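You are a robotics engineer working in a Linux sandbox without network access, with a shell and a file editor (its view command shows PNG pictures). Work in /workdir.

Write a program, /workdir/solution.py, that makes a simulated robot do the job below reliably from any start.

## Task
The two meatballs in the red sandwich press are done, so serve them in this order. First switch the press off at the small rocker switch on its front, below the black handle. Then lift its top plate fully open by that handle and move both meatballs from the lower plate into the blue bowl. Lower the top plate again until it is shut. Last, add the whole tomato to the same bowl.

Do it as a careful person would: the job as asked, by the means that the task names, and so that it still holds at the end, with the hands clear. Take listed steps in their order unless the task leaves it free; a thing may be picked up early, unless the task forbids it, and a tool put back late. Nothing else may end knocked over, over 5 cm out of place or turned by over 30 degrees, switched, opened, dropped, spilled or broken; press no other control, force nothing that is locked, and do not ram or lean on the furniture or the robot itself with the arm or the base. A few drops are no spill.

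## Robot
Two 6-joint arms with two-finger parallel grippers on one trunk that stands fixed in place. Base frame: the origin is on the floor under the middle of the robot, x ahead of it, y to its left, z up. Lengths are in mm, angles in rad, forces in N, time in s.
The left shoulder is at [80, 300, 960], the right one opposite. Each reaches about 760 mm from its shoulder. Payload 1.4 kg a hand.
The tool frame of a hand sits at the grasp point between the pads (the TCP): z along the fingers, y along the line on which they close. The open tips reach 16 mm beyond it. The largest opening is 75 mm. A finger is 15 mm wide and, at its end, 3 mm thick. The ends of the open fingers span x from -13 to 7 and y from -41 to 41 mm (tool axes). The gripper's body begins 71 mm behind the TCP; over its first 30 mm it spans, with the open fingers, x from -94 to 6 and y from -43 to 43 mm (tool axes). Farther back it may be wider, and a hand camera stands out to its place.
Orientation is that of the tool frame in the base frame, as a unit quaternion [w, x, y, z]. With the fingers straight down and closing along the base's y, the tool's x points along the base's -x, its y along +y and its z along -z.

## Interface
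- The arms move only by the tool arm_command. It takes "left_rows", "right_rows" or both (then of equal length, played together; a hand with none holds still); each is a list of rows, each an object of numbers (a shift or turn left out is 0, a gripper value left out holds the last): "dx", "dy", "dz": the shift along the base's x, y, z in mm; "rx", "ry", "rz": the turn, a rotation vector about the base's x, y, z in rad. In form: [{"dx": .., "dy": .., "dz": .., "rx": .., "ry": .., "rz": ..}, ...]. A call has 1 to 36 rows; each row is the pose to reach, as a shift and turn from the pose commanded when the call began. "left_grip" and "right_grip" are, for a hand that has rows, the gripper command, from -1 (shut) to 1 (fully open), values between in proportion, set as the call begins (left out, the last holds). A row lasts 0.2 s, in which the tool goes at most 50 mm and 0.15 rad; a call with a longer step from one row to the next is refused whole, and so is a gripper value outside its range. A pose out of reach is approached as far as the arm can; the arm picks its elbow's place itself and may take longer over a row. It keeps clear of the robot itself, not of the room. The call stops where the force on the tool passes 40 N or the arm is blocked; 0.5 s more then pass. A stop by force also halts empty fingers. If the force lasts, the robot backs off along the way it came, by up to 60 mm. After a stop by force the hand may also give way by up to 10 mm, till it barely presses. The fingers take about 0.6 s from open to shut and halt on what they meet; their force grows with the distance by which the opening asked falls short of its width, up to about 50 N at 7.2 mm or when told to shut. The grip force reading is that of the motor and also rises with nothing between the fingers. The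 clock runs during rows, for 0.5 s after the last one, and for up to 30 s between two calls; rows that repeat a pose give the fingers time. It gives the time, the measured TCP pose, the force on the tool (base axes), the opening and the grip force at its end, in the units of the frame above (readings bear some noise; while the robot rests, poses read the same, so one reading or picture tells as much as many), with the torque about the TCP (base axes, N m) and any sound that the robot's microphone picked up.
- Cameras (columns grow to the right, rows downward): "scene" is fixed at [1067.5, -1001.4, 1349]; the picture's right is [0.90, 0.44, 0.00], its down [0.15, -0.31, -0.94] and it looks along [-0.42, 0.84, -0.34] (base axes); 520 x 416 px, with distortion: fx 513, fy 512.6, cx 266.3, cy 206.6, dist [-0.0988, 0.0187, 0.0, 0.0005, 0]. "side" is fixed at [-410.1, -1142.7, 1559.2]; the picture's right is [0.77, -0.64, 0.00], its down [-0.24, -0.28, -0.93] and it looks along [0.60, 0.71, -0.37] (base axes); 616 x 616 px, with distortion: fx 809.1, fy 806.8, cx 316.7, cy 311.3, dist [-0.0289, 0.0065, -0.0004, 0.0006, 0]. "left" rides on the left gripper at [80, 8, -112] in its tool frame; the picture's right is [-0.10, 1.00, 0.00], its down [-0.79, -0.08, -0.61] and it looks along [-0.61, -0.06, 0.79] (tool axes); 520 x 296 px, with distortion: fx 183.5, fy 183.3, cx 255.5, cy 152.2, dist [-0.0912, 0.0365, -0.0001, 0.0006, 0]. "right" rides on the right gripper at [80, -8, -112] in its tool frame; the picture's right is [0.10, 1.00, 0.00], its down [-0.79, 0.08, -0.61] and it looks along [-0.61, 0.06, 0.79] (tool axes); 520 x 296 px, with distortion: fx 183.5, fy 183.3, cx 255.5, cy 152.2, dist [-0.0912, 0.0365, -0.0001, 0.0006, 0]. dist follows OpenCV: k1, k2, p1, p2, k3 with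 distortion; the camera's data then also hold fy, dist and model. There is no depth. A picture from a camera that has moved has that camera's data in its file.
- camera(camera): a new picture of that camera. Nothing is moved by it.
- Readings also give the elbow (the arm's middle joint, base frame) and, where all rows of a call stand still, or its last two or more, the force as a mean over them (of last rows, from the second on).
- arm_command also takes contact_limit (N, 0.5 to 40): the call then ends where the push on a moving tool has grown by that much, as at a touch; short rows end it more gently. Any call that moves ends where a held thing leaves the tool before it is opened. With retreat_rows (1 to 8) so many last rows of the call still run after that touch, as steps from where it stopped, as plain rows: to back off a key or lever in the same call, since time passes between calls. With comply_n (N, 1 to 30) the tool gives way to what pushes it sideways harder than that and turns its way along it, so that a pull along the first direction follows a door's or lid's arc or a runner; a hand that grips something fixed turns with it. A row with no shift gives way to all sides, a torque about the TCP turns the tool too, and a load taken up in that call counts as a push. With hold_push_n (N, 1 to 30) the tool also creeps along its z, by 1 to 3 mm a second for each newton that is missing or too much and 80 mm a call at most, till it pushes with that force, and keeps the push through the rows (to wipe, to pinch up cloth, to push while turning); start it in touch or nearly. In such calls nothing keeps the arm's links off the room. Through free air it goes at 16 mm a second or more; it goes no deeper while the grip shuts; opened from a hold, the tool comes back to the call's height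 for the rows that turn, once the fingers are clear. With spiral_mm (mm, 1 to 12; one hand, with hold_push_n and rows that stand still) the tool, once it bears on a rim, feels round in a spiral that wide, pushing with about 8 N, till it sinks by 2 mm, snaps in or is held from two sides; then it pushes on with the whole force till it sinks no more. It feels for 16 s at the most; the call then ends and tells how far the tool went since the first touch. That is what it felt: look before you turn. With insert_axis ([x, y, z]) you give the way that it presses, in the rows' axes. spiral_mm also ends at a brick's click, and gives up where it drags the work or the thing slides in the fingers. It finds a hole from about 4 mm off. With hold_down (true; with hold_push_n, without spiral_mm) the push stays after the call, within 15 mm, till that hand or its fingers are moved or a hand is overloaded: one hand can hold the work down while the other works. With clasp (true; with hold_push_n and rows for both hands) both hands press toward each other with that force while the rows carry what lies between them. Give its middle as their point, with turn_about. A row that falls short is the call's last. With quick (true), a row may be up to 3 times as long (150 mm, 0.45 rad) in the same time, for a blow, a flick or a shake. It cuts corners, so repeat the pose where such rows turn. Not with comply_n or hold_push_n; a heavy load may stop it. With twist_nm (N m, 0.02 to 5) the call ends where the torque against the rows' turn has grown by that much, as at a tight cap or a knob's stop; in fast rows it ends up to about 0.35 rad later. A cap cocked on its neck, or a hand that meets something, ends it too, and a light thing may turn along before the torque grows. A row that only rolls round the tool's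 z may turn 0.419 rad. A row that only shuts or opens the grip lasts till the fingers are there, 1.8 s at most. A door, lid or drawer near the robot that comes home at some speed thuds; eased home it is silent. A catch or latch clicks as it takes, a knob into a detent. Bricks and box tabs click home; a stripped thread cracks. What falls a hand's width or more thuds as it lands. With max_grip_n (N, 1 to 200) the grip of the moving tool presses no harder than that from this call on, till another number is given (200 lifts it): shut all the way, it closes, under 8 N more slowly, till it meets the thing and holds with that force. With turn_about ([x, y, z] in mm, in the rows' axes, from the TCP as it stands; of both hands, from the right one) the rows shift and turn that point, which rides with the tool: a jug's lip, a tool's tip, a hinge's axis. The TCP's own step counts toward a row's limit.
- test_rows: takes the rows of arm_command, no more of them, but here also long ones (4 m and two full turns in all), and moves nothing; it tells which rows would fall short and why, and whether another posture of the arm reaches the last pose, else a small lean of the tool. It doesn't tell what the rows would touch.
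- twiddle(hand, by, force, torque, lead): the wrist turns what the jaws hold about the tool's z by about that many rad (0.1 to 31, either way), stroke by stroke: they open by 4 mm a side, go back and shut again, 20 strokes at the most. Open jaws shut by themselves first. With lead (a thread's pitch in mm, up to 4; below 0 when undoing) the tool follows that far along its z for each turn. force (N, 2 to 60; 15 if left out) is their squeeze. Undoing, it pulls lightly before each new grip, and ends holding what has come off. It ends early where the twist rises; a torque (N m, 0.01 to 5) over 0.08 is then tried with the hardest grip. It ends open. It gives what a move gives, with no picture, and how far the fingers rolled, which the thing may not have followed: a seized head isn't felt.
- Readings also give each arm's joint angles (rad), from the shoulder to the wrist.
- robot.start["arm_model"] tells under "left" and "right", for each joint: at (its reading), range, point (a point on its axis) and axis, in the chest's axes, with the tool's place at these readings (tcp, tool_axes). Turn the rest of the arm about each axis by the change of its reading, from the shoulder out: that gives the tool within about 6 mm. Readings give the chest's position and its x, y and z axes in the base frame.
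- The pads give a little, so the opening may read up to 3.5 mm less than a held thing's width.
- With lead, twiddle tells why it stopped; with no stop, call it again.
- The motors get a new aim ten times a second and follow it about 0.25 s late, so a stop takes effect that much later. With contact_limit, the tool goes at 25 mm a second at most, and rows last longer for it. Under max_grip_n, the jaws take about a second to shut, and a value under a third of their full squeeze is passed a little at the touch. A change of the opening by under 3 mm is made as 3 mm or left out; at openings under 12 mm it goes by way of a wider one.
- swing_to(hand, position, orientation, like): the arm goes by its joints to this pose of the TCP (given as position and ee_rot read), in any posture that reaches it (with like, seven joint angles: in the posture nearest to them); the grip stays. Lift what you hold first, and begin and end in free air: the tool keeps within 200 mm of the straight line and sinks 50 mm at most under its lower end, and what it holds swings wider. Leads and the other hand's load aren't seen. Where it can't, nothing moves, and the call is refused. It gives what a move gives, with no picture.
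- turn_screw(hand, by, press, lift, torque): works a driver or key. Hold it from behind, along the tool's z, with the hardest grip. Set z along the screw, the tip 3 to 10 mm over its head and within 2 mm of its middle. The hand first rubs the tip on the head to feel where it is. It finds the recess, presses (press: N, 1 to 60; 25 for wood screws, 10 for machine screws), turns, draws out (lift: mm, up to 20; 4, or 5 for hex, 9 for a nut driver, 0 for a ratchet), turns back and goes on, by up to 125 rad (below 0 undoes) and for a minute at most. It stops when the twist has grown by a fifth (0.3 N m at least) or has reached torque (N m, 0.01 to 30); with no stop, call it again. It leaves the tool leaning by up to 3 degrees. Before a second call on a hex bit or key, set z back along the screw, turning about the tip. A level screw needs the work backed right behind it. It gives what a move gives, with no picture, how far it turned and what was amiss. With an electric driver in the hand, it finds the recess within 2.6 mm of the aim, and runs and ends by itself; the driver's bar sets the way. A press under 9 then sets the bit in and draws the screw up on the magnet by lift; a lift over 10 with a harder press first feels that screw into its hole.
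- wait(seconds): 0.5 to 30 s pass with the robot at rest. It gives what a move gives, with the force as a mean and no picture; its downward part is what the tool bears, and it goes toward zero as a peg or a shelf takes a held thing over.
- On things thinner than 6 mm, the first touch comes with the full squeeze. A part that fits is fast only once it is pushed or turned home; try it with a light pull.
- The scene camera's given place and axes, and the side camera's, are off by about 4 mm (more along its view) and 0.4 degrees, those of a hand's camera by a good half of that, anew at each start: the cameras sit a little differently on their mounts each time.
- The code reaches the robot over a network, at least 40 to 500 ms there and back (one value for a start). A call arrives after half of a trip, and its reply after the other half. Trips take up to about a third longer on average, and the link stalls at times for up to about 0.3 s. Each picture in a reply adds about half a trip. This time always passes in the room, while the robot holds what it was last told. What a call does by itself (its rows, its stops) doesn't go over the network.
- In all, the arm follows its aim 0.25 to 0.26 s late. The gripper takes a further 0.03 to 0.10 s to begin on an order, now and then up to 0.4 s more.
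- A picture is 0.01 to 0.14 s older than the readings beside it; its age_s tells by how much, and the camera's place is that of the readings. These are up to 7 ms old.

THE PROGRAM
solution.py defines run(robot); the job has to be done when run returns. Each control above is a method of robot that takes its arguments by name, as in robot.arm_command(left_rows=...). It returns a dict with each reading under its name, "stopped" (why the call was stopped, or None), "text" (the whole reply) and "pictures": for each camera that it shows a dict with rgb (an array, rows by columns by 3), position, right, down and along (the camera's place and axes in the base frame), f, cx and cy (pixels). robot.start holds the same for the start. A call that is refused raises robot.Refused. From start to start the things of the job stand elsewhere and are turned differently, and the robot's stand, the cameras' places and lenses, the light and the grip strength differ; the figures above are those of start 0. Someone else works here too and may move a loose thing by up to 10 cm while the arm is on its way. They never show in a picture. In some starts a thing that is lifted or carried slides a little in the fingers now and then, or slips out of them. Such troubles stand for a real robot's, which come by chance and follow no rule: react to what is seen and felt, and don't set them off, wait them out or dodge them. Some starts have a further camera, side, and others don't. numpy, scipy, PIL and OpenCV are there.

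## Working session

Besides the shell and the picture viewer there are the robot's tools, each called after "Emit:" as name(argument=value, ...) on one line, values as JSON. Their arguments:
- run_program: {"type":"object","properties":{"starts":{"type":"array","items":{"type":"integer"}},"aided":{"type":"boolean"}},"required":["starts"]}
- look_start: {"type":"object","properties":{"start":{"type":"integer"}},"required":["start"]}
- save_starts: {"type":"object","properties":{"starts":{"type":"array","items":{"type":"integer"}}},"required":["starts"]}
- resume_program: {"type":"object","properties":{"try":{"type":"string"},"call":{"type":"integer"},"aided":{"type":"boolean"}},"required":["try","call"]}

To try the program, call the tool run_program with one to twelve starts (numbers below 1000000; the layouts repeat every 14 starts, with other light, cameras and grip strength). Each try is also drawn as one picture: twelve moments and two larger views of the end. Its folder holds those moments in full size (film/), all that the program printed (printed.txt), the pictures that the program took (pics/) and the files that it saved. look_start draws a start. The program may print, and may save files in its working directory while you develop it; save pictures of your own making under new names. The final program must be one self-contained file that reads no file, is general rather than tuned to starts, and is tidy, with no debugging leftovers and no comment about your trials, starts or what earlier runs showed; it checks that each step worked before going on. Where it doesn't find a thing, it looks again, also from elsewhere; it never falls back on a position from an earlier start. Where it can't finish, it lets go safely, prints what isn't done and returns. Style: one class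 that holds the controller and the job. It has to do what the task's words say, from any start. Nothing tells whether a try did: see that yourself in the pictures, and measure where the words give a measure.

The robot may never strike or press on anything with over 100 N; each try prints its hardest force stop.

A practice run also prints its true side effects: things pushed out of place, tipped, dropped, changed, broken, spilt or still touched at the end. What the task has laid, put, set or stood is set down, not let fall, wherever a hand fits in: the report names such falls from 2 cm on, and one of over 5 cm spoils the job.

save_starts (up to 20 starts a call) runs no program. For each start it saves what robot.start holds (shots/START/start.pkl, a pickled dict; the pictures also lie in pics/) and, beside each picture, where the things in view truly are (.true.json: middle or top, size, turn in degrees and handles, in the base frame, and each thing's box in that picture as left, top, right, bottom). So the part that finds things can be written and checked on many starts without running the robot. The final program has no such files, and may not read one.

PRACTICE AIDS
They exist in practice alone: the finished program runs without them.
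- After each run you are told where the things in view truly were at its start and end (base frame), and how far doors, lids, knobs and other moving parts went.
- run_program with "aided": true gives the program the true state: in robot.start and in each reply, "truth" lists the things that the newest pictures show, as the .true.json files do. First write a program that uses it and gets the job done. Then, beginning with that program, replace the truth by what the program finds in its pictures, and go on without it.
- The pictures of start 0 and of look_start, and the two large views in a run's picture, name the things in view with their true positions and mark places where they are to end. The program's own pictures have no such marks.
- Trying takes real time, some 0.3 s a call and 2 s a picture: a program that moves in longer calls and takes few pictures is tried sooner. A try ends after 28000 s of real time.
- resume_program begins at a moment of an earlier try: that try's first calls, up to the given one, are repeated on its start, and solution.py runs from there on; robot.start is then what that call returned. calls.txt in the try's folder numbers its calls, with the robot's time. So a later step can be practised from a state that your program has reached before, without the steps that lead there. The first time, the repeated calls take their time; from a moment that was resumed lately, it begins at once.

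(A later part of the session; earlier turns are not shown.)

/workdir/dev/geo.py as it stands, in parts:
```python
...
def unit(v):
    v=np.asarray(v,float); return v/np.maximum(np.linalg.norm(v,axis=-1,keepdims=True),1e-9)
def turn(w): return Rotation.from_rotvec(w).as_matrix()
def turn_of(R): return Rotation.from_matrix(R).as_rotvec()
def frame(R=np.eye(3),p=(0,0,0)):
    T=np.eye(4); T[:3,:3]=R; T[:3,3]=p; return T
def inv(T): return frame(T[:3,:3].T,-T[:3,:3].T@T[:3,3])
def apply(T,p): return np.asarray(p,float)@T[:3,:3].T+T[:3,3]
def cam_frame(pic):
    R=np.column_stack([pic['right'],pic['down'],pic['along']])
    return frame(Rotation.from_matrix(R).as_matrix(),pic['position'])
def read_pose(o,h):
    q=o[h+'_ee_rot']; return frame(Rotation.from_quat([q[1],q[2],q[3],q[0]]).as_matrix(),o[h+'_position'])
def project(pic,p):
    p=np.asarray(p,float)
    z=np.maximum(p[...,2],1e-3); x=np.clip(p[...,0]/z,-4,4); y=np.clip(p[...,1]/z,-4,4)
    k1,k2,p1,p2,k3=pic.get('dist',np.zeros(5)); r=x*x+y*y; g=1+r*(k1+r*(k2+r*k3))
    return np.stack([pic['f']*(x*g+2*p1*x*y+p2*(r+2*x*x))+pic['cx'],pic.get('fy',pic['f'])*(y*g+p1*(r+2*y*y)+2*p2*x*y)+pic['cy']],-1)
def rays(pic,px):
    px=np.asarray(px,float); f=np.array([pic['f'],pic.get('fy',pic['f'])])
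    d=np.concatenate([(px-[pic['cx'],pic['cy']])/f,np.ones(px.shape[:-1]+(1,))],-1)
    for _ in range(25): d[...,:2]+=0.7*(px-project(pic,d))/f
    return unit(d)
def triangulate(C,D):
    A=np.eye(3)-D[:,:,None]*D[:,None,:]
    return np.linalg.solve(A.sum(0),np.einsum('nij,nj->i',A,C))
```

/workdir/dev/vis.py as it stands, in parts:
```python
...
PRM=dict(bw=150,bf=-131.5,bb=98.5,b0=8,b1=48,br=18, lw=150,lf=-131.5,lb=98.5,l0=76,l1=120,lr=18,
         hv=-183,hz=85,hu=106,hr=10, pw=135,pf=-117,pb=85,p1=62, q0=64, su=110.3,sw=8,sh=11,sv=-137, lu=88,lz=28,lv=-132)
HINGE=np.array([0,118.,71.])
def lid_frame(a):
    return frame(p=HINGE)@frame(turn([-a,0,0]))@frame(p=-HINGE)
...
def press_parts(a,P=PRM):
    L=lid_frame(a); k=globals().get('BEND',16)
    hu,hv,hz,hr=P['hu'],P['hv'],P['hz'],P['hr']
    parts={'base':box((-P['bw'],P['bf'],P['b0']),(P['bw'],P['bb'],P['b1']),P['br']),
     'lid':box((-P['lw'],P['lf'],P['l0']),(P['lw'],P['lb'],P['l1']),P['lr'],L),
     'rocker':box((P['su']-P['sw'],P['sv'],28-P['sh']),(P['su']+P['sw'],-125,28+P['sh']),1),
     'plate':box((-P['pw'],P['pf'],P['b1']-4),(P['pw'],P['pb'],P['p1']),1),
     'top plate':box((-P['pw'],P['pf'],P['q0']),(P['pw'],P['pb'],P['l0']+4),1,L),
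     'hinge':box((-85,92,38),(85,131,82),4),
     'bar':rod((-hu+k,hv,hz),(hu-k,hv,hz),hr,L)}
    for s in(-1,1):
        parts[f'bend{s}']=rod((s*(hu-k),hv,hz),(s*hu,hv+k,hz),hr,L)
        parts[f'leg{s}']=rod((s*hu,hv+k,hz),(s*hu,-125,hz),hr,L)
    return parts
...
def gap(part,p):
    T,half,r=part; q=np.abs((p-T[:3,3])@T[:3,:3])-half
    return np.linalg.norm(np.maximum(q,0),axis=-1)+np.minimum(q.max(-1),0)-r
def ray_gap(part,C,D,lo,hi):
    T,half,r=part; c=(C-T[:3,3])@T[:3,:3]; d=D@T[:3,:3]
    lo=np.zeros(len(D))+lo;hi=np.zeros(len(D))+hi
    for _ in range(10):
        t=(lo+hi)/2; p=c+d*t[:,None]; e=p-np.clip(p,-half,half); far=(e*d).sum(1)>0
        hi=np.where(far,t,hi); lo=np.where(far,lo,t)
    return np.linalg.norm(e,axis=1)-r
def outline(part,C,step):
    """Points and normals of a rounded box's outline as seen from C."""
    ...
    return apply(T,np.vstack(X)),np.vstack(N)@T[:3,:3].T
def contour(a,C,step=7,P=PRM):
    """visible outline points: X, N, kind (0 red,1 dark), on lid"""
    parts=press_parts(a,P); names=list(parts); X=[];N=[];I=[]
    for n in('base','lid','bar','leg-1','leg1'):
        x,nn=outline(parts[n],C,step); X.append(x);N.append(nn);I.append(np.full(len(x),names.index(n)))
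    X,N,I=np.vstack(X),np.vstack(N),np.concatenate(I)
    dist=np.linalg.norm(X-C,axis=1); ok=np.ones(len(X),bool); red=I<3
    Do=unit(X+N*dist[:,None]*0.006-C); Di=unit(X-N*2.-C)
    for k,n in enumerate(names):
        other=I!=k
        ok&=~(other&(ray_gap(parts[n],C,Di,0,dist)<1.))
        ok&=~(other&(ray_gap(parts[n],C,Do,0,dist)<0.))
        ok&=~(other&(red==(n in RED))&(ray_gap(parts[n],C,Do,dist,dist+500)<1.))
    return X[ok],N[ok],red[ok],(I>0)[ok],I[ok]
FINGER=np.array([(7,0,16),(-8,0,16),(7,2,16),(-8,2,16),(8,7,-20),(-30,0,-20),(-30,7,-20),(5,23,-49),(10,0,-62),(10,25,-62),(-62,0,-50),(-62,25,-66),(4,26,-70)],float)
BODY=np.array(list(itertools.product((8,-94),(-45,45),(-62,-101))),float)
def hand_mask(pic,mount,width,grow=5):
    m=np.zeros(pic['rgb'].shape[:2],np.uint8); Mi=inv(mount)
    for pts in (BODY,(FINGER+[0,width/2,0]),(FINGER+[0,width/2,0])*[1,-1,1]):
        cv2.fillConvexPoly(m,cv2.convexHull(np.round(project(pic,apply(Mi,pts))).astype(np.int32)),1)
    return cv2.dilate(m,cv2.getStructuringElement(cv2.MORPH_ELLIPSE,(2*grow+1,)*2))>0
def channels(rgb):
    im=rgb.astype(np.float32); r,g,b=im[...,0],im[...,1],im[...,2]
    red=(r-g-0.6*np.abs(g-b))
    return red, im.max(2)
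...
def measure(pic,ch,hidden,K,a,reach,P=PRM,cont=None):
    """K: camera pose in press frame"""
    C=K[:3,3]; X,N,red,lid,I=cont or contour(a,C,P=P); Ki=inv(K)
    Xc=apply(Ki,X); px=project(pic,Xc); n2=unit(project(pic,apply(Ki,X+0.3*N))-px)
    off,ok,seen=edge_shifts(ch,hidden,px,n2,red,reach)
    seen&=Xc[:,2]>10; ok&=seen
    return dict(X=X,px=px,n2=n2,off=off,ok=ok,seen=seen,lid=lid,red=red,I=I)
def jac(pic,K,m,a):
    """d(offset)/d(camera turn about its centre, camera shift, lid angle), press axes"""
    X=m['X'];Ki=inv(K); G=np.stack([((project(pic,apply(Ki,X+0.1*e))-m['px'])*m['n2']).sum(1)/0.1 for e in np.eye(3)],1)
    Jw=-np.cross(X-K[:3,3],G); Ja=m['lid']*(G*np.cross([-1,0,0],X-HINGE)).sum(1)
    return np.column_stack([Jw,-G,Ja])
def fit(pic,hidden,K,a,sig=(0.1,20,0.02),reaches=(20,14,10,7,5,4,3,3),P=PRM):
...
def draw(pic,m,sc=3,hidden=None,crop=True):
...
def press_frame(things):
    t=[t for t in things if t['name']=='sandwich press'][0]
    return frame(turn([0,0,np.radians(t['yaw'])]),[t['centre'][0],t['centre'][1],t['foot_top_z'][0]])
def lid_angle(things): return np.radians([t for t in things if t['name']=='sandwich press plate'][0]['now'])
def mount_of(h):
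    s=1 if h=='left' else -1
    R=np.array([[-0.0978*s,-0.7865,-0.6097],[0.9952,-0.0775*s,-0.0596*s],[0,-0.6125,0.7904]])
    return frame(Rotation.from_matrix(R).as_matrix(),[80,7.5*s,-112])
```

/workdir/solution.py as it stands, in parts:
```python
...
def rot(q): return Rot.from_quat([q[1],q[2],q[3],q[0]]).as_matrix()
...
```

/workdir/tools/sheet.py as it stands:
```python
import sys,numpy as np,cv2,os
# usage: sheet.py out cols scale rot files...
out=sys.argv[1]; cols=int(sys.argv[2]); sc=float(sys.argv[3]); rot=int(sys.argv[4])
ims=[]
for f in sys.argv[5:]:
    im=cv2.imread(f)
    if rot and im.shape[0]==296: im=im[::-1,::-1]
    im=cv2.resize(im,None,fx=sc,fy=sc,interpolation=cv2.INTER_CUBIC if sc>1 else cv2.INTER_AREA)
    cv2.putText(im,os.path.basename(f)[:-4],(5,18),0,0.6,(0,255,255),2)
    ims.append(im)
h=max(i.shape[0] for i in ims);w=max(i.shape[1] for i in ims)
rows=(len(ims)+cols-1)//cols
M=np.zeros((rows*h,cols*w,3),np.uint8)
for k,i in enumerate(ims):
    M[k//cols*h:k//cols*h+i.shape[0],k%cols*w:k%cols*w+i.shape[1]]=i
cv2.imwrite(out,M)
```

View /workdir/v/m1.png

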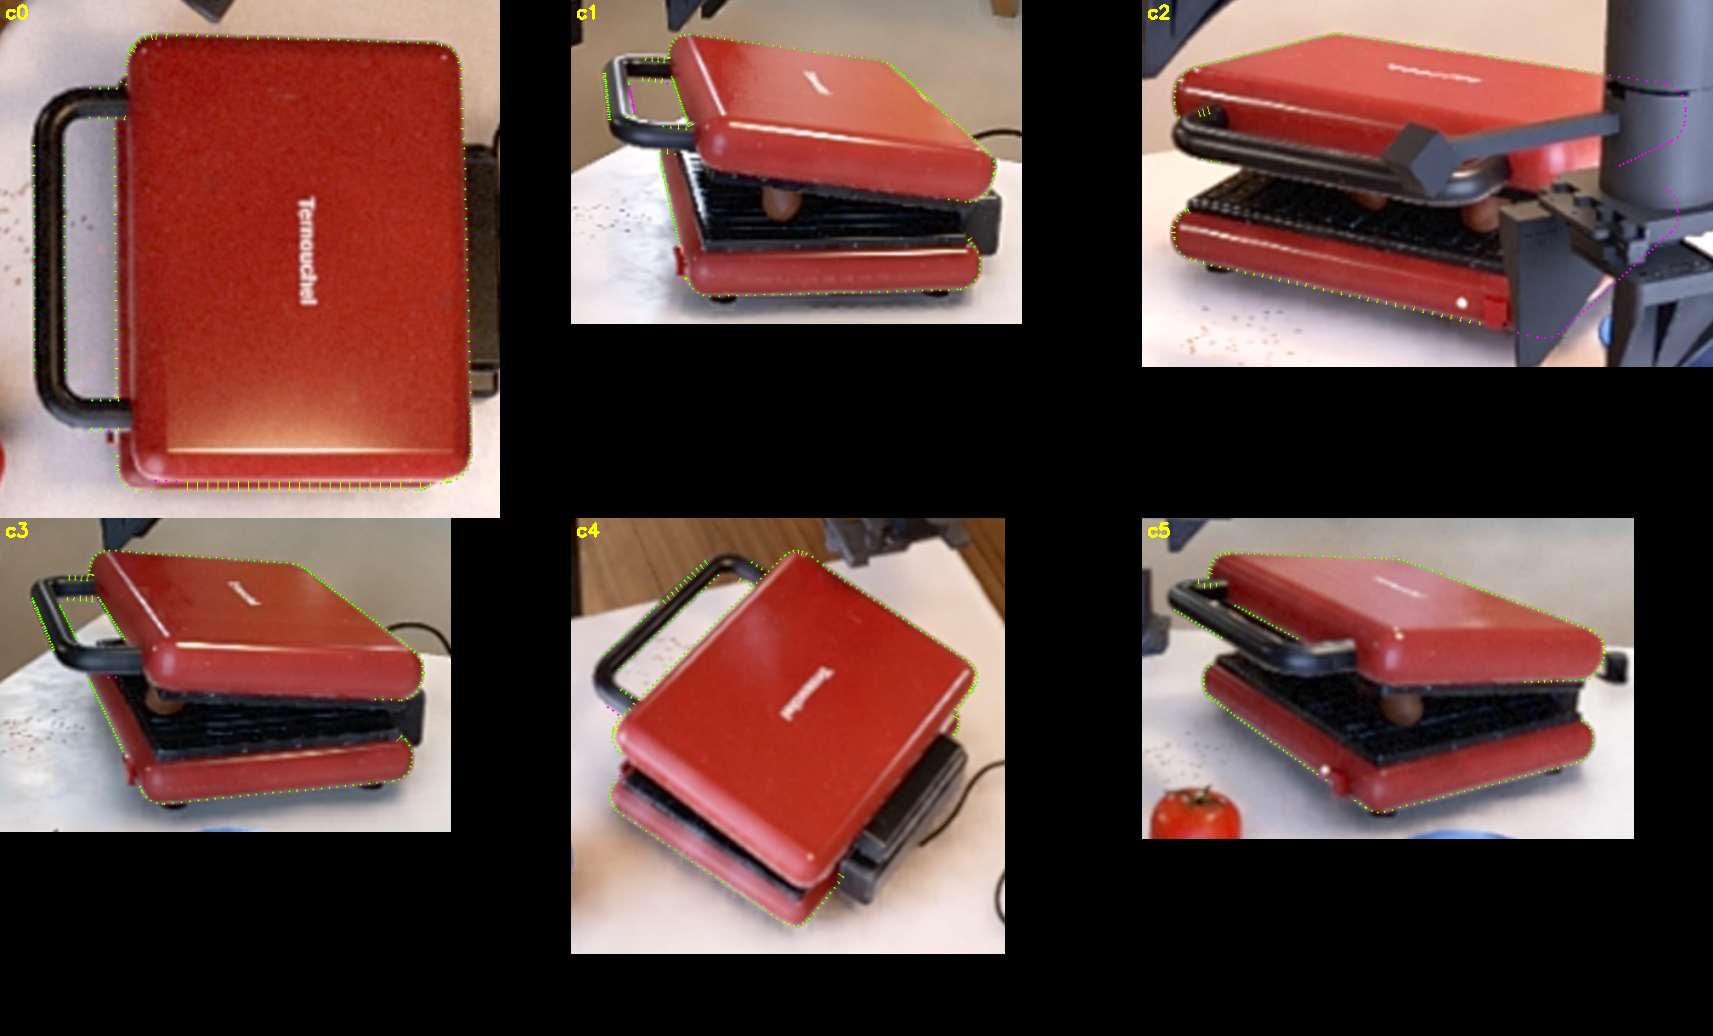

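```bash
cd /workdir/dev; python3 - <<'E'
import re
s=open('vis.py').read()
s=s.replace('''    X,N,I=np.vstack(X),np.vstack(N),np.concatenate(I)
    dist=np.linalg.norm(X-C,axis=1); ok=np.ones(len(X),bool); red=I<3
''','''    X,N,I=np.vstack(X),np.vstack(N),np.concatenate(I)
    dist=np.linalg.norm(X-C,axis=1); ok=np.ones(len(X),bool); red=I<3
''')
s=s.replace('''    return X[ok],N[ok],red[ok],(I>0)[ok],I[ok]
''','''    out=[X[ok],N[ok],red[ok],(I>0)[ok],I[ok]]
    for lid,(T,z,up) in enumerate(((np.eye(4),P['sb'],1),(lid_frame(a),P['sl'],-1))):
        cs=np.array([(-P['pw'],P['pf'],z),(P['pw'],P['pf'],z),(P['pw'],P['pb'],z),(-P['pw'],P['pb'],z)])
        for k in (0,1,3):
            A,B=cs[k],cs[(k+1)%4]; n=np.cross(unit(B-A),[0,0,1]); l=np.linalg.norm(B-A)
            x=apply(T,A+unit(B-A)*np.arange(12,l-10,step)[:,None]); n=T[:3,:3]@n; nz=T[:3,2]*up
            view=unit(C-x); good=(view@n>0.25)&(view@nz>0.08)
            side=unit(np.cross(view,T[:3,:3]@(B-A))); side*=np.sign(side@(nz-n))[:,None]
            dist=np.linalg.norm(x-C,axis=1)
            for name in names:
                if name not in (('base','plate'),('lid','top plate'))[lid]:
                    good&=ray_gap(parts[name],C,-view,0,dist)>3
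            for o,v in enumerate((x[good],side[good],np.ones(good.sum(),bool),np.full(good.sum(),bool(lid)),np.full(good.sum(),20+lid*4+k))):
                out[o]=np.concatenate([out[o],v])
    return out
''')
s=s.replace("lu=88,","sb=48,sl=76,lu=88,")
open('vis.py','w').write(s)
E
cat > cal.py <<'E'
from vis import *
import pickle,json,time,sys
np.set_printoptions(precision=2,suppress=True,linewidth=150)
V=[]
for s in range(20):
    d=pickle.load(open(f'../shots/{s}/start.pkl','rb'));th=json.load(open(f'../shots/{s}/pics/000_scene.true.json'))['things']
    for c in('scene','side'):
        pic=d['pictures'][c];K0=inv(press_frame(th))@cam_frame(pic)
        V.append(dict(n=f'{s}{c}',pic=pic,K0=K0,K=K0,a=lid_angle(th),hid=np.zeros(pic['rgb'].shape[:2],bool),sig=(0.005,3,0.001),w=0.3))
for f in sys.argv[1:]:
  L=pickle.load(open(f,'rb'));PF=press_frame(L[0][2]['truth']);last=L[0][2]
  for i,(n,k,o) in enumerate(L):
    if 'left_position' in o: last=o
    if n=='camera' and k['camera'] in('left','right'):
        h=k['camera'];pic=o['pictures'][h];K0=inv(PF)@cam_frame(pic)
        V.append(dict(n=f'{i}{h}',pic=pic,K0=K0,K=K0,a=lid_angle(o['truth']),hid=hand_mask(pic,mount_of(h),last[h+'_grip_width']),sig=(0.1,20,0.001),w=1))
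P=dict(PRM)
for v in V:
    v['K'],_,v['q'],m=fit(v['pic'],v['hid'],v['K0'],v['a'],v['sig'],reaches=(8,6,4,4) if v['w']<1 else (25,20,15,10,7,5,4,3),P=P); v['ch']=channels(v['pic']['rgb'])
V=[v for v in V if v['q']>0.55]; print(len(V))
free='bf bb b0 b1 br lw lf lb l0 l1 lr hu hr pw pf sb sl bw hv hz'.split()
prior=dict(bw=0.05,hv=0.1,hz=0.1,b1=1,l0=1)
P0=dict(P)
for it in range(6):
    H=np.diag([1/prior.get(f,5)**2 for f in free]);g=-H@np.array([P[f]-P0[f] for f in free]);keep=[]
    for v in V:
        K=v['K'];m=measure(v['pic'],v['ch'],v['hid'],K,v['a'],3,P);ok=m['ok'];v['m']=m
        J=jac(v['pic'],K,m,v['a'])[:,:6];G=-J[:,3:6];parts=press_parts(v['a'],P);names=list(parts)
        D=np.zeros((len(ok),len(free)));Gn=np.linalg.norm(G,axis=1)
        for j,f in enumerate(free):
            Q=dict(P);Q[f]+=0.1;p2=press_parts(v['a'],Q)
            for i in set(m['I']):
                s=m['I']==i
                if i<20: D[s,j]=-(gap(p2[names[i]],m['X'][s])-gap(parts[names[i]],m['X'][s]))/0.1*Gn[s]
                else:
                    lid,k=divmod(i-20,4);R=lid_frame(v['a']*lid)[:3,:3];d=np.zeros(3)
                    if f==('sb','sl')[lid]: d[2]=1
                    if f=='pf' and k==0: d[1]=1
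                    if f=='pw' and k: d[0]=1 if k==1 else -1
                    D[s,j]=G[s]@(R@d)
        y=m['off'];w=ok*v['w']/(1+(y/0.8)**2)**2
        W=np.diag(1/np.array([v['sig'][0]]*3+[v['sig'][1]]*3)**2);x0=np.r_[turn_of(K[:3,:3]@v['K0'][:3,:3].T),K[:3,3]-v['K0'][:3,3]]
        A=J.T@(J*w[:,None])+W;B=J.T@(D*w[:,None]);b=J.T@(w*y)-W@x0;Ai=np.linalg.inv(A)
        H+=D.T@(D*w[:,None])-B.T@Ai@B;g+=D.T@(w*y)-B.T@Ai@b;keep.append((Ai,B,b))
    dp=np.linalg.solve(H,g)
    for f,d in zip(free,dp):P[f]+=d
    for v,(Ai,B,b) in zip(V,keep):
        x=Ai@(b-B@dp);v['K']=frame(turn(x[:3])@v['K'][:3,:3],v['K'][:3,3]+x[3:])
    print(it,np.mean([np.median(np.abs(v['m']['off'][v['m']['ok']]))*1.48 for v in V]))
print({f:round(float(P[f]),1) for f in free})
k=0
for v in V:
    if v['w']==1:
        K,K0=v['K'],v['K0'];m=v['m'];M=inv(mount_of('left' if 'left' in v['n'] else 'right'))
        print(v['n'],round(v['q'],2),round(np.median(np.abs(m['off'][m['ok']]))*1.48,2),'rot(tool)',np.degrees(turn_of((K0@M)[:3,:3].T@(K@M)[:3,:3])),'tcp',(K@M)[:3,3]-(K0@M)[:3,3])
        cv2.imwrite(f'../v/c{k}.png',draw(v['pic'],m,2,v['hid'])[::-1,::-1]);k+=1
pickle.dump((P,V),open('cal.pkl','wb'))
E
python3 cal.py ../runs/002_start1/log.pkl; cd ..;  python3 tools/sheet.py v/m1.png 3 0.9 0 v/c{1,2,3,5,6,7,8,9,12}.png
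```

```text
50
0 0.6001046011010533
1 0.35936288417577733
2 0.28159468029439444
3 0.2629419285207986
4 0.2536151132136583
5 0.25053502052724363
{'bf': -130.6, 'bb': 97.6, 'b0': 8.8, 'b1': 46.4, 'br': 18.4, 'lw': 148.7, 'lf': -130.3, 'lb': 97.4, 'l0': 74.6, 'l1': 118.5, 'lr': 20.3, 'hu': 105.4, 'hr': 10.3, 'pw': 137.9, 'pf': -117.9, 'sb': 45.5, 'sl': 76.1, 'bw': 150.0, 'hv': -183.0, 'hz': 85.0}
2right 0.88 0.19 rot(tool) [-0.56  1.56  0.69] tcp [ 3.31 -4.91 -0.52]
5right 0.84 0.31 rot(tool) [-0.46  1.57  0.58] tcp [ 3.8  -4.61 -2.37]
8right 0.7 0.22 rot(tool) [-0.55  2.73  0.57] tcp [ 5.21 -2.89 -4.21]
11right 0.71 0.23 rot(tool) [-0.52  1.79  0.74] tcp [ 3.69 -6.14 -1.76]
14right 0.77 0.26 rot(tool) [-0.64  2.14  0.31] tcp [ 3.42 -1.8  -3.53]
17right 0.63 0.37 rot(tool) [0.14 0.7  0.55] tcp [ 2.07 -8.4  -5.36]
20right 0.55 0.21 rot(tool) [0.08 3.45 0.53] tcp [ 2.76 -2.59 -3.62]
23right 0.7 0.19 rot(tool) [ 2.5  -0.16  0.1 ] tcp [  7.98 -19.16  -8.82]
26right 0.79 0.38 rot(tool) [-1.63  0.63  0.4 ] tcp [  4.27  -4.99 -11.8 ]
29right 0.83 0.33 rot(tool) [-1.99  1.42  0.55] tcp [  3.78  -6.33 -17.59]
32right 0.71 0.16 rot(tool) [-0.61  1.61  0.18] tcp [ 0.47 -0.07  1.75]
37left 0.87 0.19 rot(tool) [-0.03 -1.03 -1.91] tcp [-1.6  -2.    1.88]
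41left 0.58 0.24 rot(tool) [ 0.14 -0.53 -2.14] tcp [-1.85 -0.72  0.4 ]
49left 0.67 0.21 rot(tool) [ 0.2  -0.31 -2.32] tcp [-1.88 -2.1  -0.2 ]
53left 0.71 0.28 rot(tool) [ 0.65  0.17 -2.2 ] tcp [-3.58 -1.55  0.73]
```

View /workdir/v/m1.png

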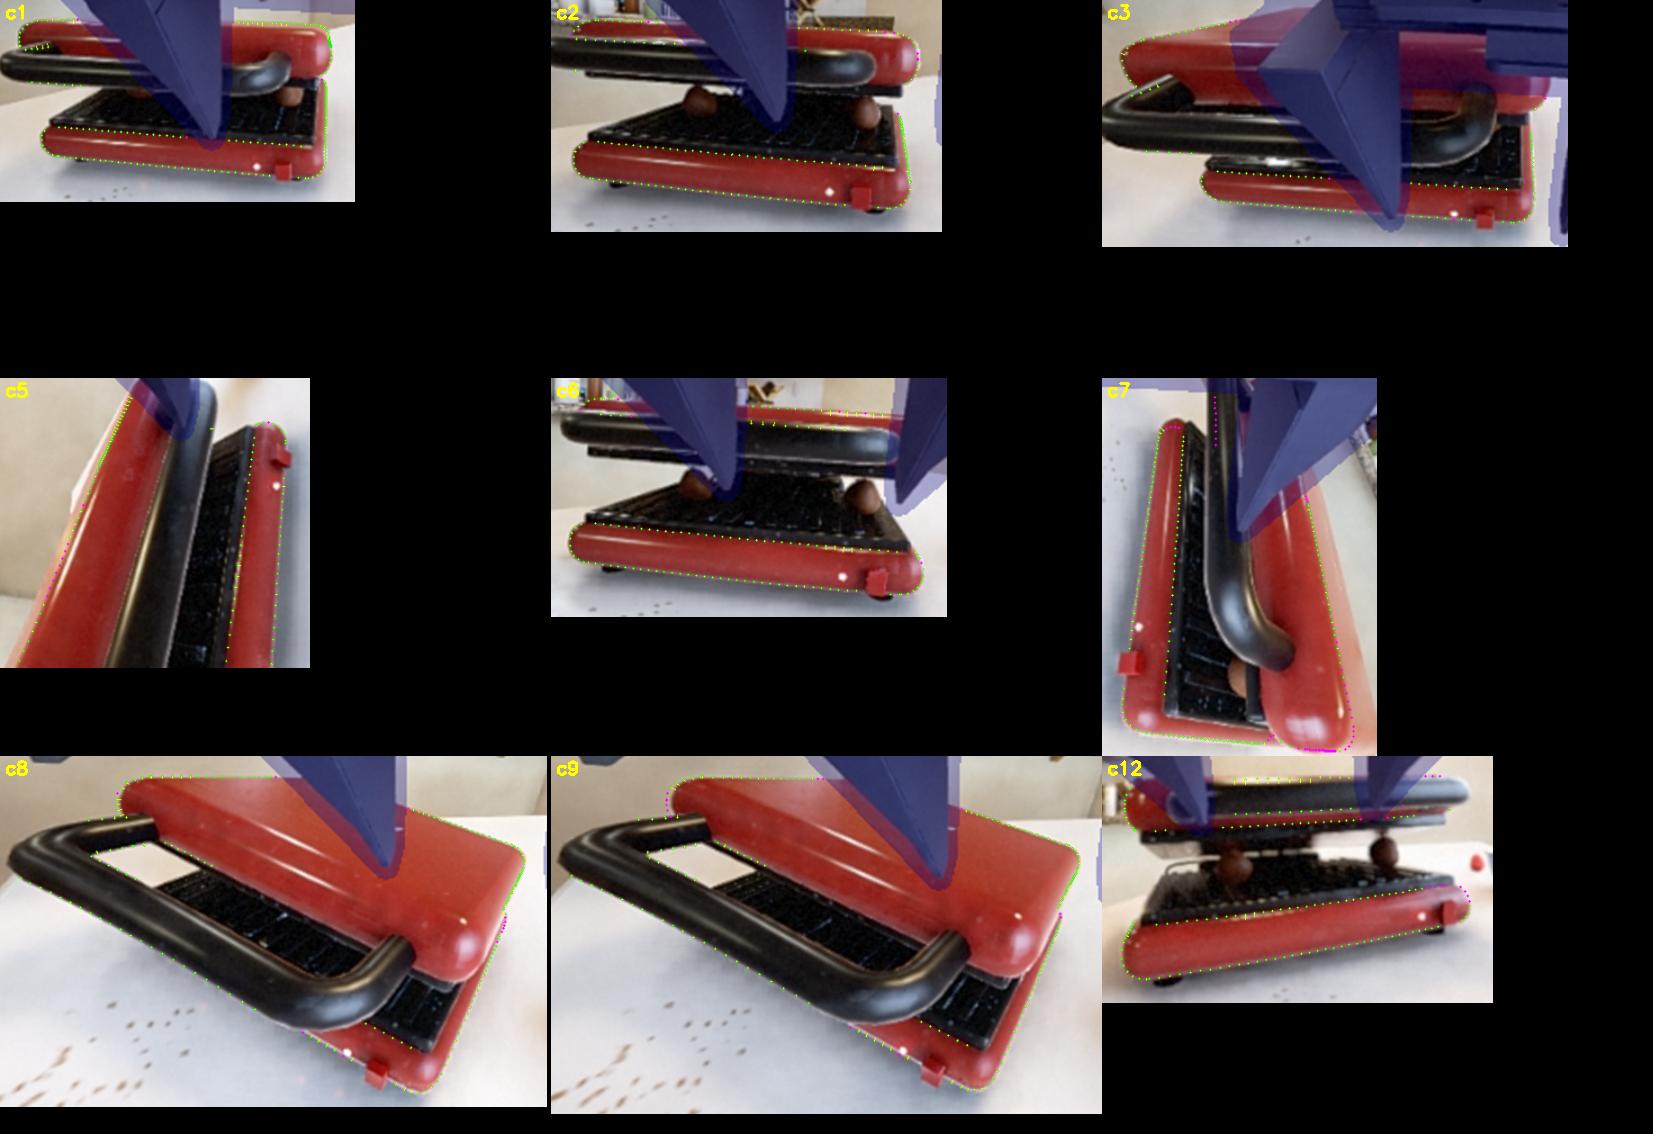

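```bash
cd /workdir/dev; cat > kin.py <<'E'
from geo import *
JOINTS=[0,1,3,4,5,6]
def spin(axis,angle):
    K=np.array([[0,-axis[2],axis[1]],[axis[2],0,-axis[0]],[-axis[1],axis[0],0]])
    return np.eye(3)+np.sin(angle)*K+(1-np.cos(angle))*K@K
def arm_of(start,h):
    m=start['arm_model'][h]; chest=frame(np.array(start['chest axes']).T,start['chest position'])
    arm={'at':np.array(m['at'])[JOINTS],'range':np.array(m['range'])[JOINTS],
         'point':apply(chest,np.array(m['point'])[JOINTS]),'axis':unit(np.array(m['axis'])[JOINTS]@chest[:3,:3].T),
         'tool':chest@frame(Rotation.from_matrix(np.array(m['tool_axes']).T).as_matrix(),m['tcp'])}
    P,A=arm['point'],arm['axis']
    wrist=triangulate(P[4:],A[4:])
    arm['wrist']=apply(inv(arm['tool']),wrist)
    arm['links']=np.linalg.norm([P[2]-P[1],P[3]-P[2],wrist-P[3]],axis=1)
    arm['jut']=np.linalg.norm((P[1]-P[0])[:2])
    arm['sign']=np.ones(6); arm['zero']=np.zeros(6)
    raw=inverse(arm,arm['tool'])[0]
    arm['sign']=np.sign([(inverse(arm,forward(arm,arm['at']+0.05*e)[0])[0]-raw)@e for e in np.eye(6)])
    arm['zero']=arm['at']-arm['sign']*raw
    return arm
def forward(arm,q):
    T=np.eye(4); P=[];A=[]
    for p,a,d in zip(arm['point'],arm['axis'],q-arm['at']):
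        P.append(apply(T,p));A.append(T[:3,:3]@a); R=spin(a,d); T=T@frame(R,p-R@p)
    return T@arm['tool'],np.array(P),np.array(A)
def inverse(arm,T):
    """joint angles and spare reach (mm)"""
    upper,fore,hand=arm['links']; R=T[:3,:3]
    w=apply(T,arm['wrist'])-[*arm['point'][0,:2],arm['point'][1,2]]
    head=np.arctan2(w[1],w[0]); ahead=np.array([np.cos(head),np.sin(head),0]); left=np.array([-ahead[1],ahead[0],0])
    z=R[:,2]; pitch=np.arctan2(-z[2],z@ahead); yaw=np.arcsin(np.clip(z@left,-1,1))
    x=unit(np.cross(left,z)); roll=np.arctan2(-R[:,1]@x,R[:,0]@x)
    r=np.hypot(w[0],w[1])-arm['jut']-hand*np.cos(pitch); up=w[2]+hand*np.sin(pitch); d=np.hypot(r,up)
    bend=np.arccos(np.clip((d*d-upper**2-fore**2)/(2*upper*fore),-1,1))
    lift=np.arctan2(up,r)+np.arctan2(fore*np.sin(bend),upper+fore*np.cos(bend))
    return arm['zero']+arm['sign']*np.array([head,lift,bend,pitch+lift-bend,yaw,roll]),upper+fore-d
def aim(yaw,pitch,roll=0):
    y,e,r=np.radians([yaw,pitch,roll])
    z=np.array([np.cos(y)*np.cos(e),np.sin(y)*np.cos(e),-np.sin(e)]); side=np.array([-np.sin(y),np.cos(y),0])
    return np.column_stack([np.cross(side,z),side,z])@spin((0,0,1),r)
def feasible(arm,T,spare=6,m=0.08):
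    q,s=inverse(arm,T); return s>spare and (q>arm['range'][:,0]+m).all() and (q<arm['range'][:,1]-m).all()
if __name__=='__main__':
    import pickle
    np.set_printoptions(precision=3,suppress=True,linewidth=150)
    L=pickle.load(open('../runs/002_start1/log.pkl','rb'))
    for h,idx in(('right',(1,7,10,16,22,25,31)),('left',(36,40,44,52))):
        arm=arm_of(L[0][2],h);print(arm['sign'],arm['zero'],arm['links'],arm['wrist'])
        for i in idx:
            o=L[i][2];q=np.array(o[h+'_joint angles'])[JOINTS];T=read_pose(o,h);F=forward(arm,q)[0];qq,s=inverse(arm,T)
            print(i,F[:3,3]-T[:3,3],np.degrees(turn_of(F[:3,:3]@T[:3,:3].T)),qq-q,round(s,1))
E
python3 kin.py
cat > ../solution.py <<'E'
import sys; sys.path.insert(0,'/workdir/dev')
import pickle
from kin import *
from vis import *
LOG=[]
class J:
    def __init__(s,r): s.r=r; s.last=r.start; LOG.append(('start',{},r.start)); s.arm={h:arm_of(r.start,h) for h in('left','right')}
    def call(s,name,**k):
        o=getattr(s.r,name)(**k); LOG.append((name,k,o))
        if 'left_position' in o: s.last=o
        if o.get('stopped'): print(o['stopped'])
        return o
    def move(s,h,T,**k):
        T0=read_pose(s.last,h)
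        d=T[:3,3]-T0[:3,3]; w=turn_of(T[:3,:3]@T0[:3,:3].T)
        n=int(max(1,np.ceil(np.linalg.norm(d)/35),np.ceil(np.linalg.norm(w)/0.13)))
        rows=[dict(zip(('dx','dy','dz','rx','ry','rz'),map(float,np.r_[d,w]*(i+1)/n))) for i in range(n)]
        return s.call('arm_command',**{h+'_rows':rows},**k)
def run(robot):
    j=J(robot); rng=np.random.default_rng(int(robot.start['pictures']['scene']['position'][2]*10))
    try:
        PF=press_frame(robot.start['truth'])
        for h in('right','left'):
            home=read_pose(j.last,h); home[2,3]+=100; j.move(h,home)
            n=0
            while n<(26 if h=='right' else 14):
                if h=='right': p=[rng.uniform(0,330),rng.uniform(-300,50),rng.uniform(190,260)]
                else: p=[rng.uniform(-150,0),rng.uniform(-300,-50),rng.uniform(220,330)]
                if p[0]<220 and p[1]>-230: p[2]+=30
                R=aim(rng.uniform(10,70) if h=='right' else rng.uniform(-30,30),rng.uniform(45,90),rng.uniform(-60,60))
                T=frame(R,apply(PF,p))
                if not feasible(j.arm[h],T,8,0.15): continue
                pic=robot.start['pictures'][h]; K=inv(PF)@T@mount_of(h)
                X=contour(0.14,K[:3,3])[0]; Xc=apply(inv(K),X); px=project(pic,Xc); hid=hand_mask(pic,mount_of(h),75)
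                ins=(Xc[:,2]>0)&(px>5).all(1)&(px<[515,290]).all(1); ins[ins]=~hid[px[ins,1].astype(int),px[ins,0].astype(int)]
                if ins.mean()<0.7: continue
                j.move(h,T); j.call('camera',camera=h); n+=1
                if n%5==0: 
                    j.move(h,T); j.call('camera',camera=h)
            j.move(h,home)
    finally:
        pickle.dump(LOG,open('log.pkl','wb'))
E
```

```text
[ 1. -1.  1.  1. -1.  1.] [-0.     1.571  0.24  -0.24   1.571 -0.   ] [264.037 252.175  74.035] [ -43.946   -0.018 -166.322]
1 [0.016 0.396 0.209] [ 0.051 -0.069  0.105] [-0.001  0.001 -0.001  0.001  0.001  0.001] 107.0
7 [ 0.394 -0.065  0.419] [ 0.013  0.069 -0.005] [ 0.001 -0.001  0.004 -0.004  0.001  0.   ] 168.8
10 [ 0.038  0.34  -0.409] [-0.017 -0.107  0.004] [-0.001  0.008 -0.017  0.011 -0.001 -0.001] 1.3
16 [0.49  0.491 0.997] [ 0.087 -0.127  0.017] [-0.001  0.001  0.002  0.     0.    -0.001] 225.2
22 [0.085 0.514 0.225] [0.015 0.111 0.089] [-0.     0.     0.003 -0.004  0.002 -0.   ] 236.0
25 [-0.036  0.096 -0.624] [-0.077  0.16  -0.041] [-0.    -0.025  0.048 -0.027 -0.001 -0.001] 0.7
31 [ 0.106  0.78  -0.315] [0.052 0.027 0.054] [-0.002 -0.001 -0.     0.001  0.001 -0.001] 118.8
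[-1. -1.  1.  1.  1. -1.] [ 0.     1.571  0.24  -0.24   1.571  0.   ] [264.037 252.214  73.913] [ -44.011    0.067 -166.389]
36 [ 0.158 -0.089  0.438] [-0.043 -0.006 -0.055] [ 0.     0.     0.001 -0.001  0.001  0.001] 113.0
40 [0.398 0.134 0.234] [-0.015 -0.04   0.041] [ 0.001 -0.     0.001  0.    -0.     0.001] 172.2
44 [-0.008  0.17  -0.188] [ 0.019 -0.014  0.013] [ 0.    -0.    -0.001  0.    -0.    -0.   ] 90.0
52 [ 0.24  -0.05   0.472] [-0.086 -0.023 -0.01 ] [ 0.001  0.002 -0.001  0.002  0.001  0.002] 167.8
```

Emit:
run_program(starts=[2,3,10,12], aided=true)

```text
start 2: the program ran to its end; ended at 135 s after 98 calls; force stops 0; side effects: none; picture: runs/003_start2/film.png
truly, at the start (base frame, mm): sandwich press switch middle [480.0, 2.0, 767.0], turned to 7.0 degrees (shut -7.0, open 7.0); sandwich press plate middle [514.0, 159.0, 850.0], turned to 7.0 degrees (shut 0.0, open 100.0); meatball middle [520.0, 29.0, 815.0], turned -64.0 degrees; blue rice bowl middle [693.0, -144.0, 768.0], turned 107.0 degrees; meatball middle [465.0, 103.0, 815.0], turned 24.0 degrees; tomato middle [404.0, -74.0, 766.0], turned -90.0 degrees; sandwich press middle [529.0, 171.0, 774.0], turned -55.0 degrees; sandwich press cord middle [657.0, 331.0, 775.0]
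truly, at the end (base frame, mm): sandwich press switch middle [480.0, 2.0, 767.0], turned to 7.0 degrees (shut -7.0, open 7.0); sandwich press plate middle [514.0, 159.0, 850.0], turned to 7.0 degrees (shut 0.0, open 100.0); meatball middle [520.0, 29.0, 815.0], turned -64.0 degrees; blue rice bowl middle [693.0, -144.0, 768.0], turned 107.0 degrees; meatball middle [465.0, 103.0, 815.0], turned 24.0 degrees; tomato middle [404.0, -74.0, 766.0], turned -90.0 degrees; sandwich press middle [529.0, 171.0, 774.0], turned -55.0 degrees; sandwich press cord middle [657.0, 331.0, 775.0]
truly, parts that move: sandwich press switch turns from -7 (shut) to 7 (open) degrees: 7 at the start, 7 to 7 on the way, 7 at the end; sandwich press plate turns from 0 (shut) to 100 (open) degrees: 7 at the start, 7 to 7 on the way, 7 at the end

start 3: the program ran to its end; ended at 103 s after 98 calls; force stops 0; side effects: none; picture: runs/003_start3/film.png
truly, at the start (base frame, mm): sandwich press switch middle [530.0, 2.0, 767.0], turned to 7.0 degrees (shut -7.0, open 7.0); sandwich press plate middle [564.0, 160.0, 853.0], turned to 8.2 degrees (shut 0.0, open 100.0); meatball middle [553.0, 104.0, 815.0], turned -58.0 degrees; blue rice bowl middle [617.0, -130.0, 768.0], turned -160.0 degrees; tomato middle [367.0, -199.0, 766.0], turned 144.0 degrees; sandwich press middle [579.0, 171.0, 774.0], turned -55.0 degrees; sandwich press cord middle [707.0, 331.0, 775.0]; sandwich press plug middle [800.0, 350.0, 754.0], turned -90.0 degrees
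truly, at the end (base frame, mm): sandwich press switch middle [530.0, 2.0, 767.0], turned to 7.0 degrees (shut -7.0, open 7.0); sandwich press plate middle [564.0, 160.0, 853.0], turned to 8.2 degrees (shut 0.0, open 100.0); blue rice bowl middle [617.0, -130.0, 768.0], turned -160.0 degrees; meatball middle [465.0, 205.0, 815.0], turned 52.0 degrees; tomato middle [367.0, -199.0, 766.0], turned 144.0 degrees; sandwich press middle [579.0, 171.0, 774.0], turned -55.0 degrees; sandwich press cord middle [707.0, 331.0, 775.0]
truly, parts that move: sandwich press switch turns from -7 (shut) to 7 (open) degrees: 7 at the start, 7 to 7 on the way, 7 at the end; sandwich press plate turns from 0 (shut) to 100 (open) degrees: 8.2 at the start, 8.2 to 8.2 on the way, 8.2 at the end

start 10: the program ran to its end; ended at 118 s after 98 calls; force stops 0; side effects: none; picture: runs/003_start10/film.png
truly, at the start (base frame, mm): sandwich press switch middle [530.0, 2.0, 767.0], turned to 7.0 degrees (shut -7.0, open 7.0); sandwich press plate middle [564.0, 159.0, 850.0], turned to 7.0 degrees (shut 0.0, open 100.0); meatball middle [542.0, 57.0, 815.0], turned -13.0 degrees; blue rice bowl middle [673.0, -156.0, 768.0], turned 155.0 degrees; meatball middle [493.0, 139.0, 815.0], turned 107.0 degrees; tomato middle [546.0, -168.0, 766.0], turned -169.0 degrees; sandwich press middle [579.0, 171.0, 774.0], turned -55.0 degrees; sandwich press cord middle [707.0, 331.0, 775.0]; sandwich press plug middle [800.0, 350.0, 754.0], turned -90.0 degrees
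truly, at the end (base frame, mm): sandwich press switch middle [530.0, 2.0, 767.0], turned to 7.0 degrees (shut -7.0, open 7.0); sandwich press plate middle [564.0, 159.0, 850.0], turned to 7.0 degrees (shut 0.0, open 100.0); meatball middle [542.0, 57.0, 815.0], turned -13.0 degrees; blue rice bowl middle [673.0, -156.0, 768.0], turned 155.0 degrees; meatball middle [493.0, 139.0, 815.0], turned 107.0 degrees; tomato middle [546.0, -168.0, 766.0], turned -169.0 degrees; sandwich press middle [579.0, 171.0, 774.0], turned -55.0 degrees; sandwich press cord middle [707.0, 331.0, 775.0]
truly, parts that move: sandwich press switch turns from -7 (shut) to 7 (open) degrees: 7 at the start, 7 to 7 on the way, 7 at the end; sandwich press plate turns from 0 (shut) to 100 (open) degrees: 7 at the start, 7 to 7 on the way, 7 at the end

start 12: the program ran to its end; ended at 95 s after 98 calls; force stops 0; side effects: none; picture: runs/003_start12/film.png
truly, at the start (base frame, mm): sandwich press switch middle [580.0, 2.0, 767.0], turned to 7.0 degrees (shut -7.0, open 7.0); sandwich press plate middle [614.0, 160.0, 853.0], turned to 8.3 degrees (shut 0.0, open 100.0); meatball middle [611.0, 79.0, 815.0], turned -119.0 degrees; blue rice bowl middle [766.0, -128.0, 768.0], turned 16.0 degrees; meatball middle [563.0, 164.0, 815.0], turned 39.0 degrees; tomato middle [524.0, -116.0, 766.0], turned -89.0 degrees; sandwich press middle [629.0, 171.0, 774.0], turned -55.0 degrees; sandwich press cord middle [757.0, 331.0, 775.0]
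truly, at the end (base frame, mm): sandwich press switch middle [580.0, 2.0, 767.0], turned to 7.0 degrees (shut -7.0, open 7.0); sandwich press plate middle [614.0, 160.0, 853.0], turned to 8.3 degrees (shut 0.0, open 100.0); meatball middle [611.0, 79.0, 815.0], turned -119.0 degrees; blue rice bowl middle [766.0, -128.0, 768.0], turned 16.0 degrees; tomato middle [524.0, -116.0, 766.0], turned -89.0 degrees; sandwich press middle [629.0, 171.0, 774.0], turned -55.0 degrees; sandwich press cord middle [757.0, 331.0, 775.0]
truly, parts that move: sandwich press switch turns from -7 (shut) to 7 (open) degrees: 7 at the start, 7 to 7 on the way, 7 at the end; sandwich press plate turns from 0 (shut) to 100 (open) degrees: 8.3 at the start, 8.3 to 8.3 on the way, 8.3 at the end
```

```bash
cd /workdir/dev; python3 - <<'E'
s=open('vis.py').read()
s=s.replace('HINGE=np','''PRM.update({'bf': -130.6, 'bb': 97.6, 'b0': 8.8, 'b1': 46.4, 'br': 18.4, 'lw': 148.7, 'lf': -130.3, 'lb': 97.4, 'l0': 74.6, 'l1': 118.5, 'lr': 20.3, 'hu': 105.4, 'hr': 10.3, 'pw': 137.9, 'pf': -117.9, 'sb': 45.5, 'sl': 76.1,'hb':24})
HINGE=np''',1)
s=s.replace("k=globals().get('BEND',16)","k=P['hb']*0.65")
s=s.replace('''    for n in('base','lid','bar','leg-1','leg1'):
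        x,nn=outline(parts[n],C,step); X.append(x);N.append(nn);I.append(np.full(len(x),names.index(n)))
''','''    for n in('base','lid'):
        x,nn=outline(parts[n],C,step)
        if n=='lid':
            up=parts[n][0][:3,2]; keep=~((nn@up>0.965)&((nn-up*(nn@up)[:,None])@(C-parts[n][0][:3,3])<0)); x,nn=x[keep],nn[keep]
        X.append(x);N.append(nn);I.append(np.full(len(x),names.index(n)))
    c,t=handle_line(P,step); L=lid_frame(a); c=apply(L,c); t=t@L[:3,:3].T
    d=C-c; d-=t*(d*t).sum(1)[:,None]; l=np.linalg.norm(d,axis=1)[:,None]; r=P['hr']; good=l[:,0]>0.3*np.linalg.norm(C-c,axis=1)
    for sg in(-1,1):
        n=(r*d+sg*np.sqrt(np.maximum(l*l-r*r,0))*np.cross(t,d))/l**2
        X.append((c+r*n)[good]);N.append(n[good]);I.append(np.full(good.sum(),6))
''')
s=s.replace("other=I!=k\n","other=I!=min(k,6)\n")
s=s.replace('def contour(','''def handle_line(P,step):
    hu,hv,hb=P['hu'],P['hv'],P['hb']
    a=np.linspace(0,np.pi/2,7); u=np.arange(step/2,hu-hb-3,step); v=np.arange(hv+hb+step,-138,step)
    c=np.vstack([np.c_[u,u*0+hv],np.c_[hu-hb+hb*np.sin(a),hv+hb-hb*np.cos(a)],np.c_[v*0+hu,v]])
    t=np.vstack([np.c_[u*0+1,u*0],np.c_[np.cos(a),np.sin(a)],np.c_[v*0,v*0+1]])
    c=np.c_[c,np.full(len(c),P['hz'])];t=np.c_[t,np.zeros(len(t))]
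    return np.vstack([c,c*[-1,1,1]]),np.vstack([t,t*[-1,1,1]])
def hgap(P,a,X):
    x=apply(inv(lid_frame(a)),X); q=np.c_[np.abs(x[:,0])-(P['hu']-P['hb']),(P['hv']+P['hb'])-x[:,1]]
    return np.hypot(np.linalg.norm(np.maximum(q,0),axis=1)-P['hb'],x[:,2]-P['hz'])-P['hr']
def contour(''')
s+='''
def find_lamp(pic,hidden,K,a,P=PRM,reach=5):
    X=np.array([P['lu'],P['lv'],P['lz']]); C=K[:3,3]; Xc=apply(inv(K),X); p=project(pic,Xc); d=np.linalg.norm(X-C)
    h,w=hidden.shape; r=int(reach+4)
    if Xc[2]<10 or not(r<p[0]<w-r-1 and r<p[1]<h-r-1) or hidden[int(p[1]),int(p[0])] or (C-X)[1]/d>-0.35: return None
    if min(ray_gap(q,C,unit(X-C)[None],0,d-15)[0] for n,q in press_parts(a,P).items() if n not in('base',))<3: return None
    x,y=int(p[0])-r,int(p[1])-r; g=pic['rgb'][y:y+2*r+2,x:x+2*r+2,1].astype(np.float32)
    t=cv2.morphologyEx(g,cv2.MORPH_TOPHAT,np.ones((9,9),np.uint8)); b=cv2.GaussianBlur(t,(0,0),1)
    j,i=np.unravel_index(b.argmax(),b.shape); Y,Xg=np.mgrid[:g.shape[0],:g.shape[1]]
    wt=np.maximum(t-0.4*t[j,i],0)*(np.hypot(Xg-i,Y-j)<5)
    return np.array([(wt*Xg).sum(),(wt*Y).sum()])/wt.sum()+[x,y],b.max()
'''
open('vis.py','w').write(s)
s=open('cal.py').read()
s=s.replace("if i<20: D","if i==6: D[s,j]=-(hgap(Q,v['a'],m['X'][s])-hgap(P,v['a'],m['X'][s]))/0.1*Gn[s]\n                elif i<20: D")
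s=s.replace("bw hv hz'","bw hv hz hb'").replace("range(6):","range(4):")
s=s.replace("V.append(dict(n=f'{i}{h}',","V.append(dict(run=f,h=h,last=last,start=L[0][2],PF=PF,n=f'{i}{h}',")
s=s.replace("V=[v for v in V if v['q']>0.55]; print(len(V))","print([(v.get('run'),v['n'],round(v['q'],2)) for v in V if v['q']<=0.6]);V=[v for v in V if v['q']>0.6]; print(len(V))")
s=s[:s.index("k=0\nfor v in V")]+'''
Cs=[];Ds=[]
for v in V:
    r=find_lamp(v['pic'],v['hid'],v['K'],v['a'],P,8)
    if r and r[1]>40 and v['w']==1: Cs.append(v['K'][:3,3]);Ds.append(v['K'][:3,:3]@rays(v['pic'],r[0]))
Cs,Ds=np.array(Cs),np.array(Ds);k=np.ones(len(Cs),bool)
for _ in range(4):
    X=triangulate(Cs[k],Ds[k]);e=np.linalg.norm(np.cross(X-Cs,Ds),axis=1);k=e<3*np.median(e)
print('lamp',X,np.median(e),k.mean(),len(k))
for v in V: del v['ch']; v['start']={k:x for k,x in v.get('start',{}).items() if k!='pictures'}
pickle.dump((P,V),open('cal.pkl','wb'))
'''
open('cal.py','w').write(s)
E
time python3 cal.py ../runs/00[23]_start*/log.pkl
```

```text
[(None, '0side', np.float64(0.48)), (None, '4side', np.float64(0.55)), (None, '9side', np.float64(0.59)), (None, '11side', np.float64(0.54)), (None, '19scene', np.float64(0.54))]
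239
0 0.23468478560323
1 0.2326561450958252
2 0.23177664473715184
3 0.2330180597666916
{'bf': -130.0, 'bb': 98.8, 'b0': 7.8, 'b1': 45.2, 'br': 17.8, 'lw': 148.8, 'lf': -129.2, 'lb': 97.7, 'l0': 74.1, 'l1': 117.9, 'lr': 19.5, 'hu': 105.8, 'hr': 10.3, 'pw': 138.4, 'pf': -117.9, 'sb': 44.9, 'sl': 75.6, 'bw': 149.9, 'hv': -182.9, 'hz': 85.0, 'hb': 27.6}
lamp [  85.41 -130.37   25.61] 0.5043256405382875 0.9219858156028369 141
real	0m50.728s
user	0m50.349s
sys	0m0.484s
```

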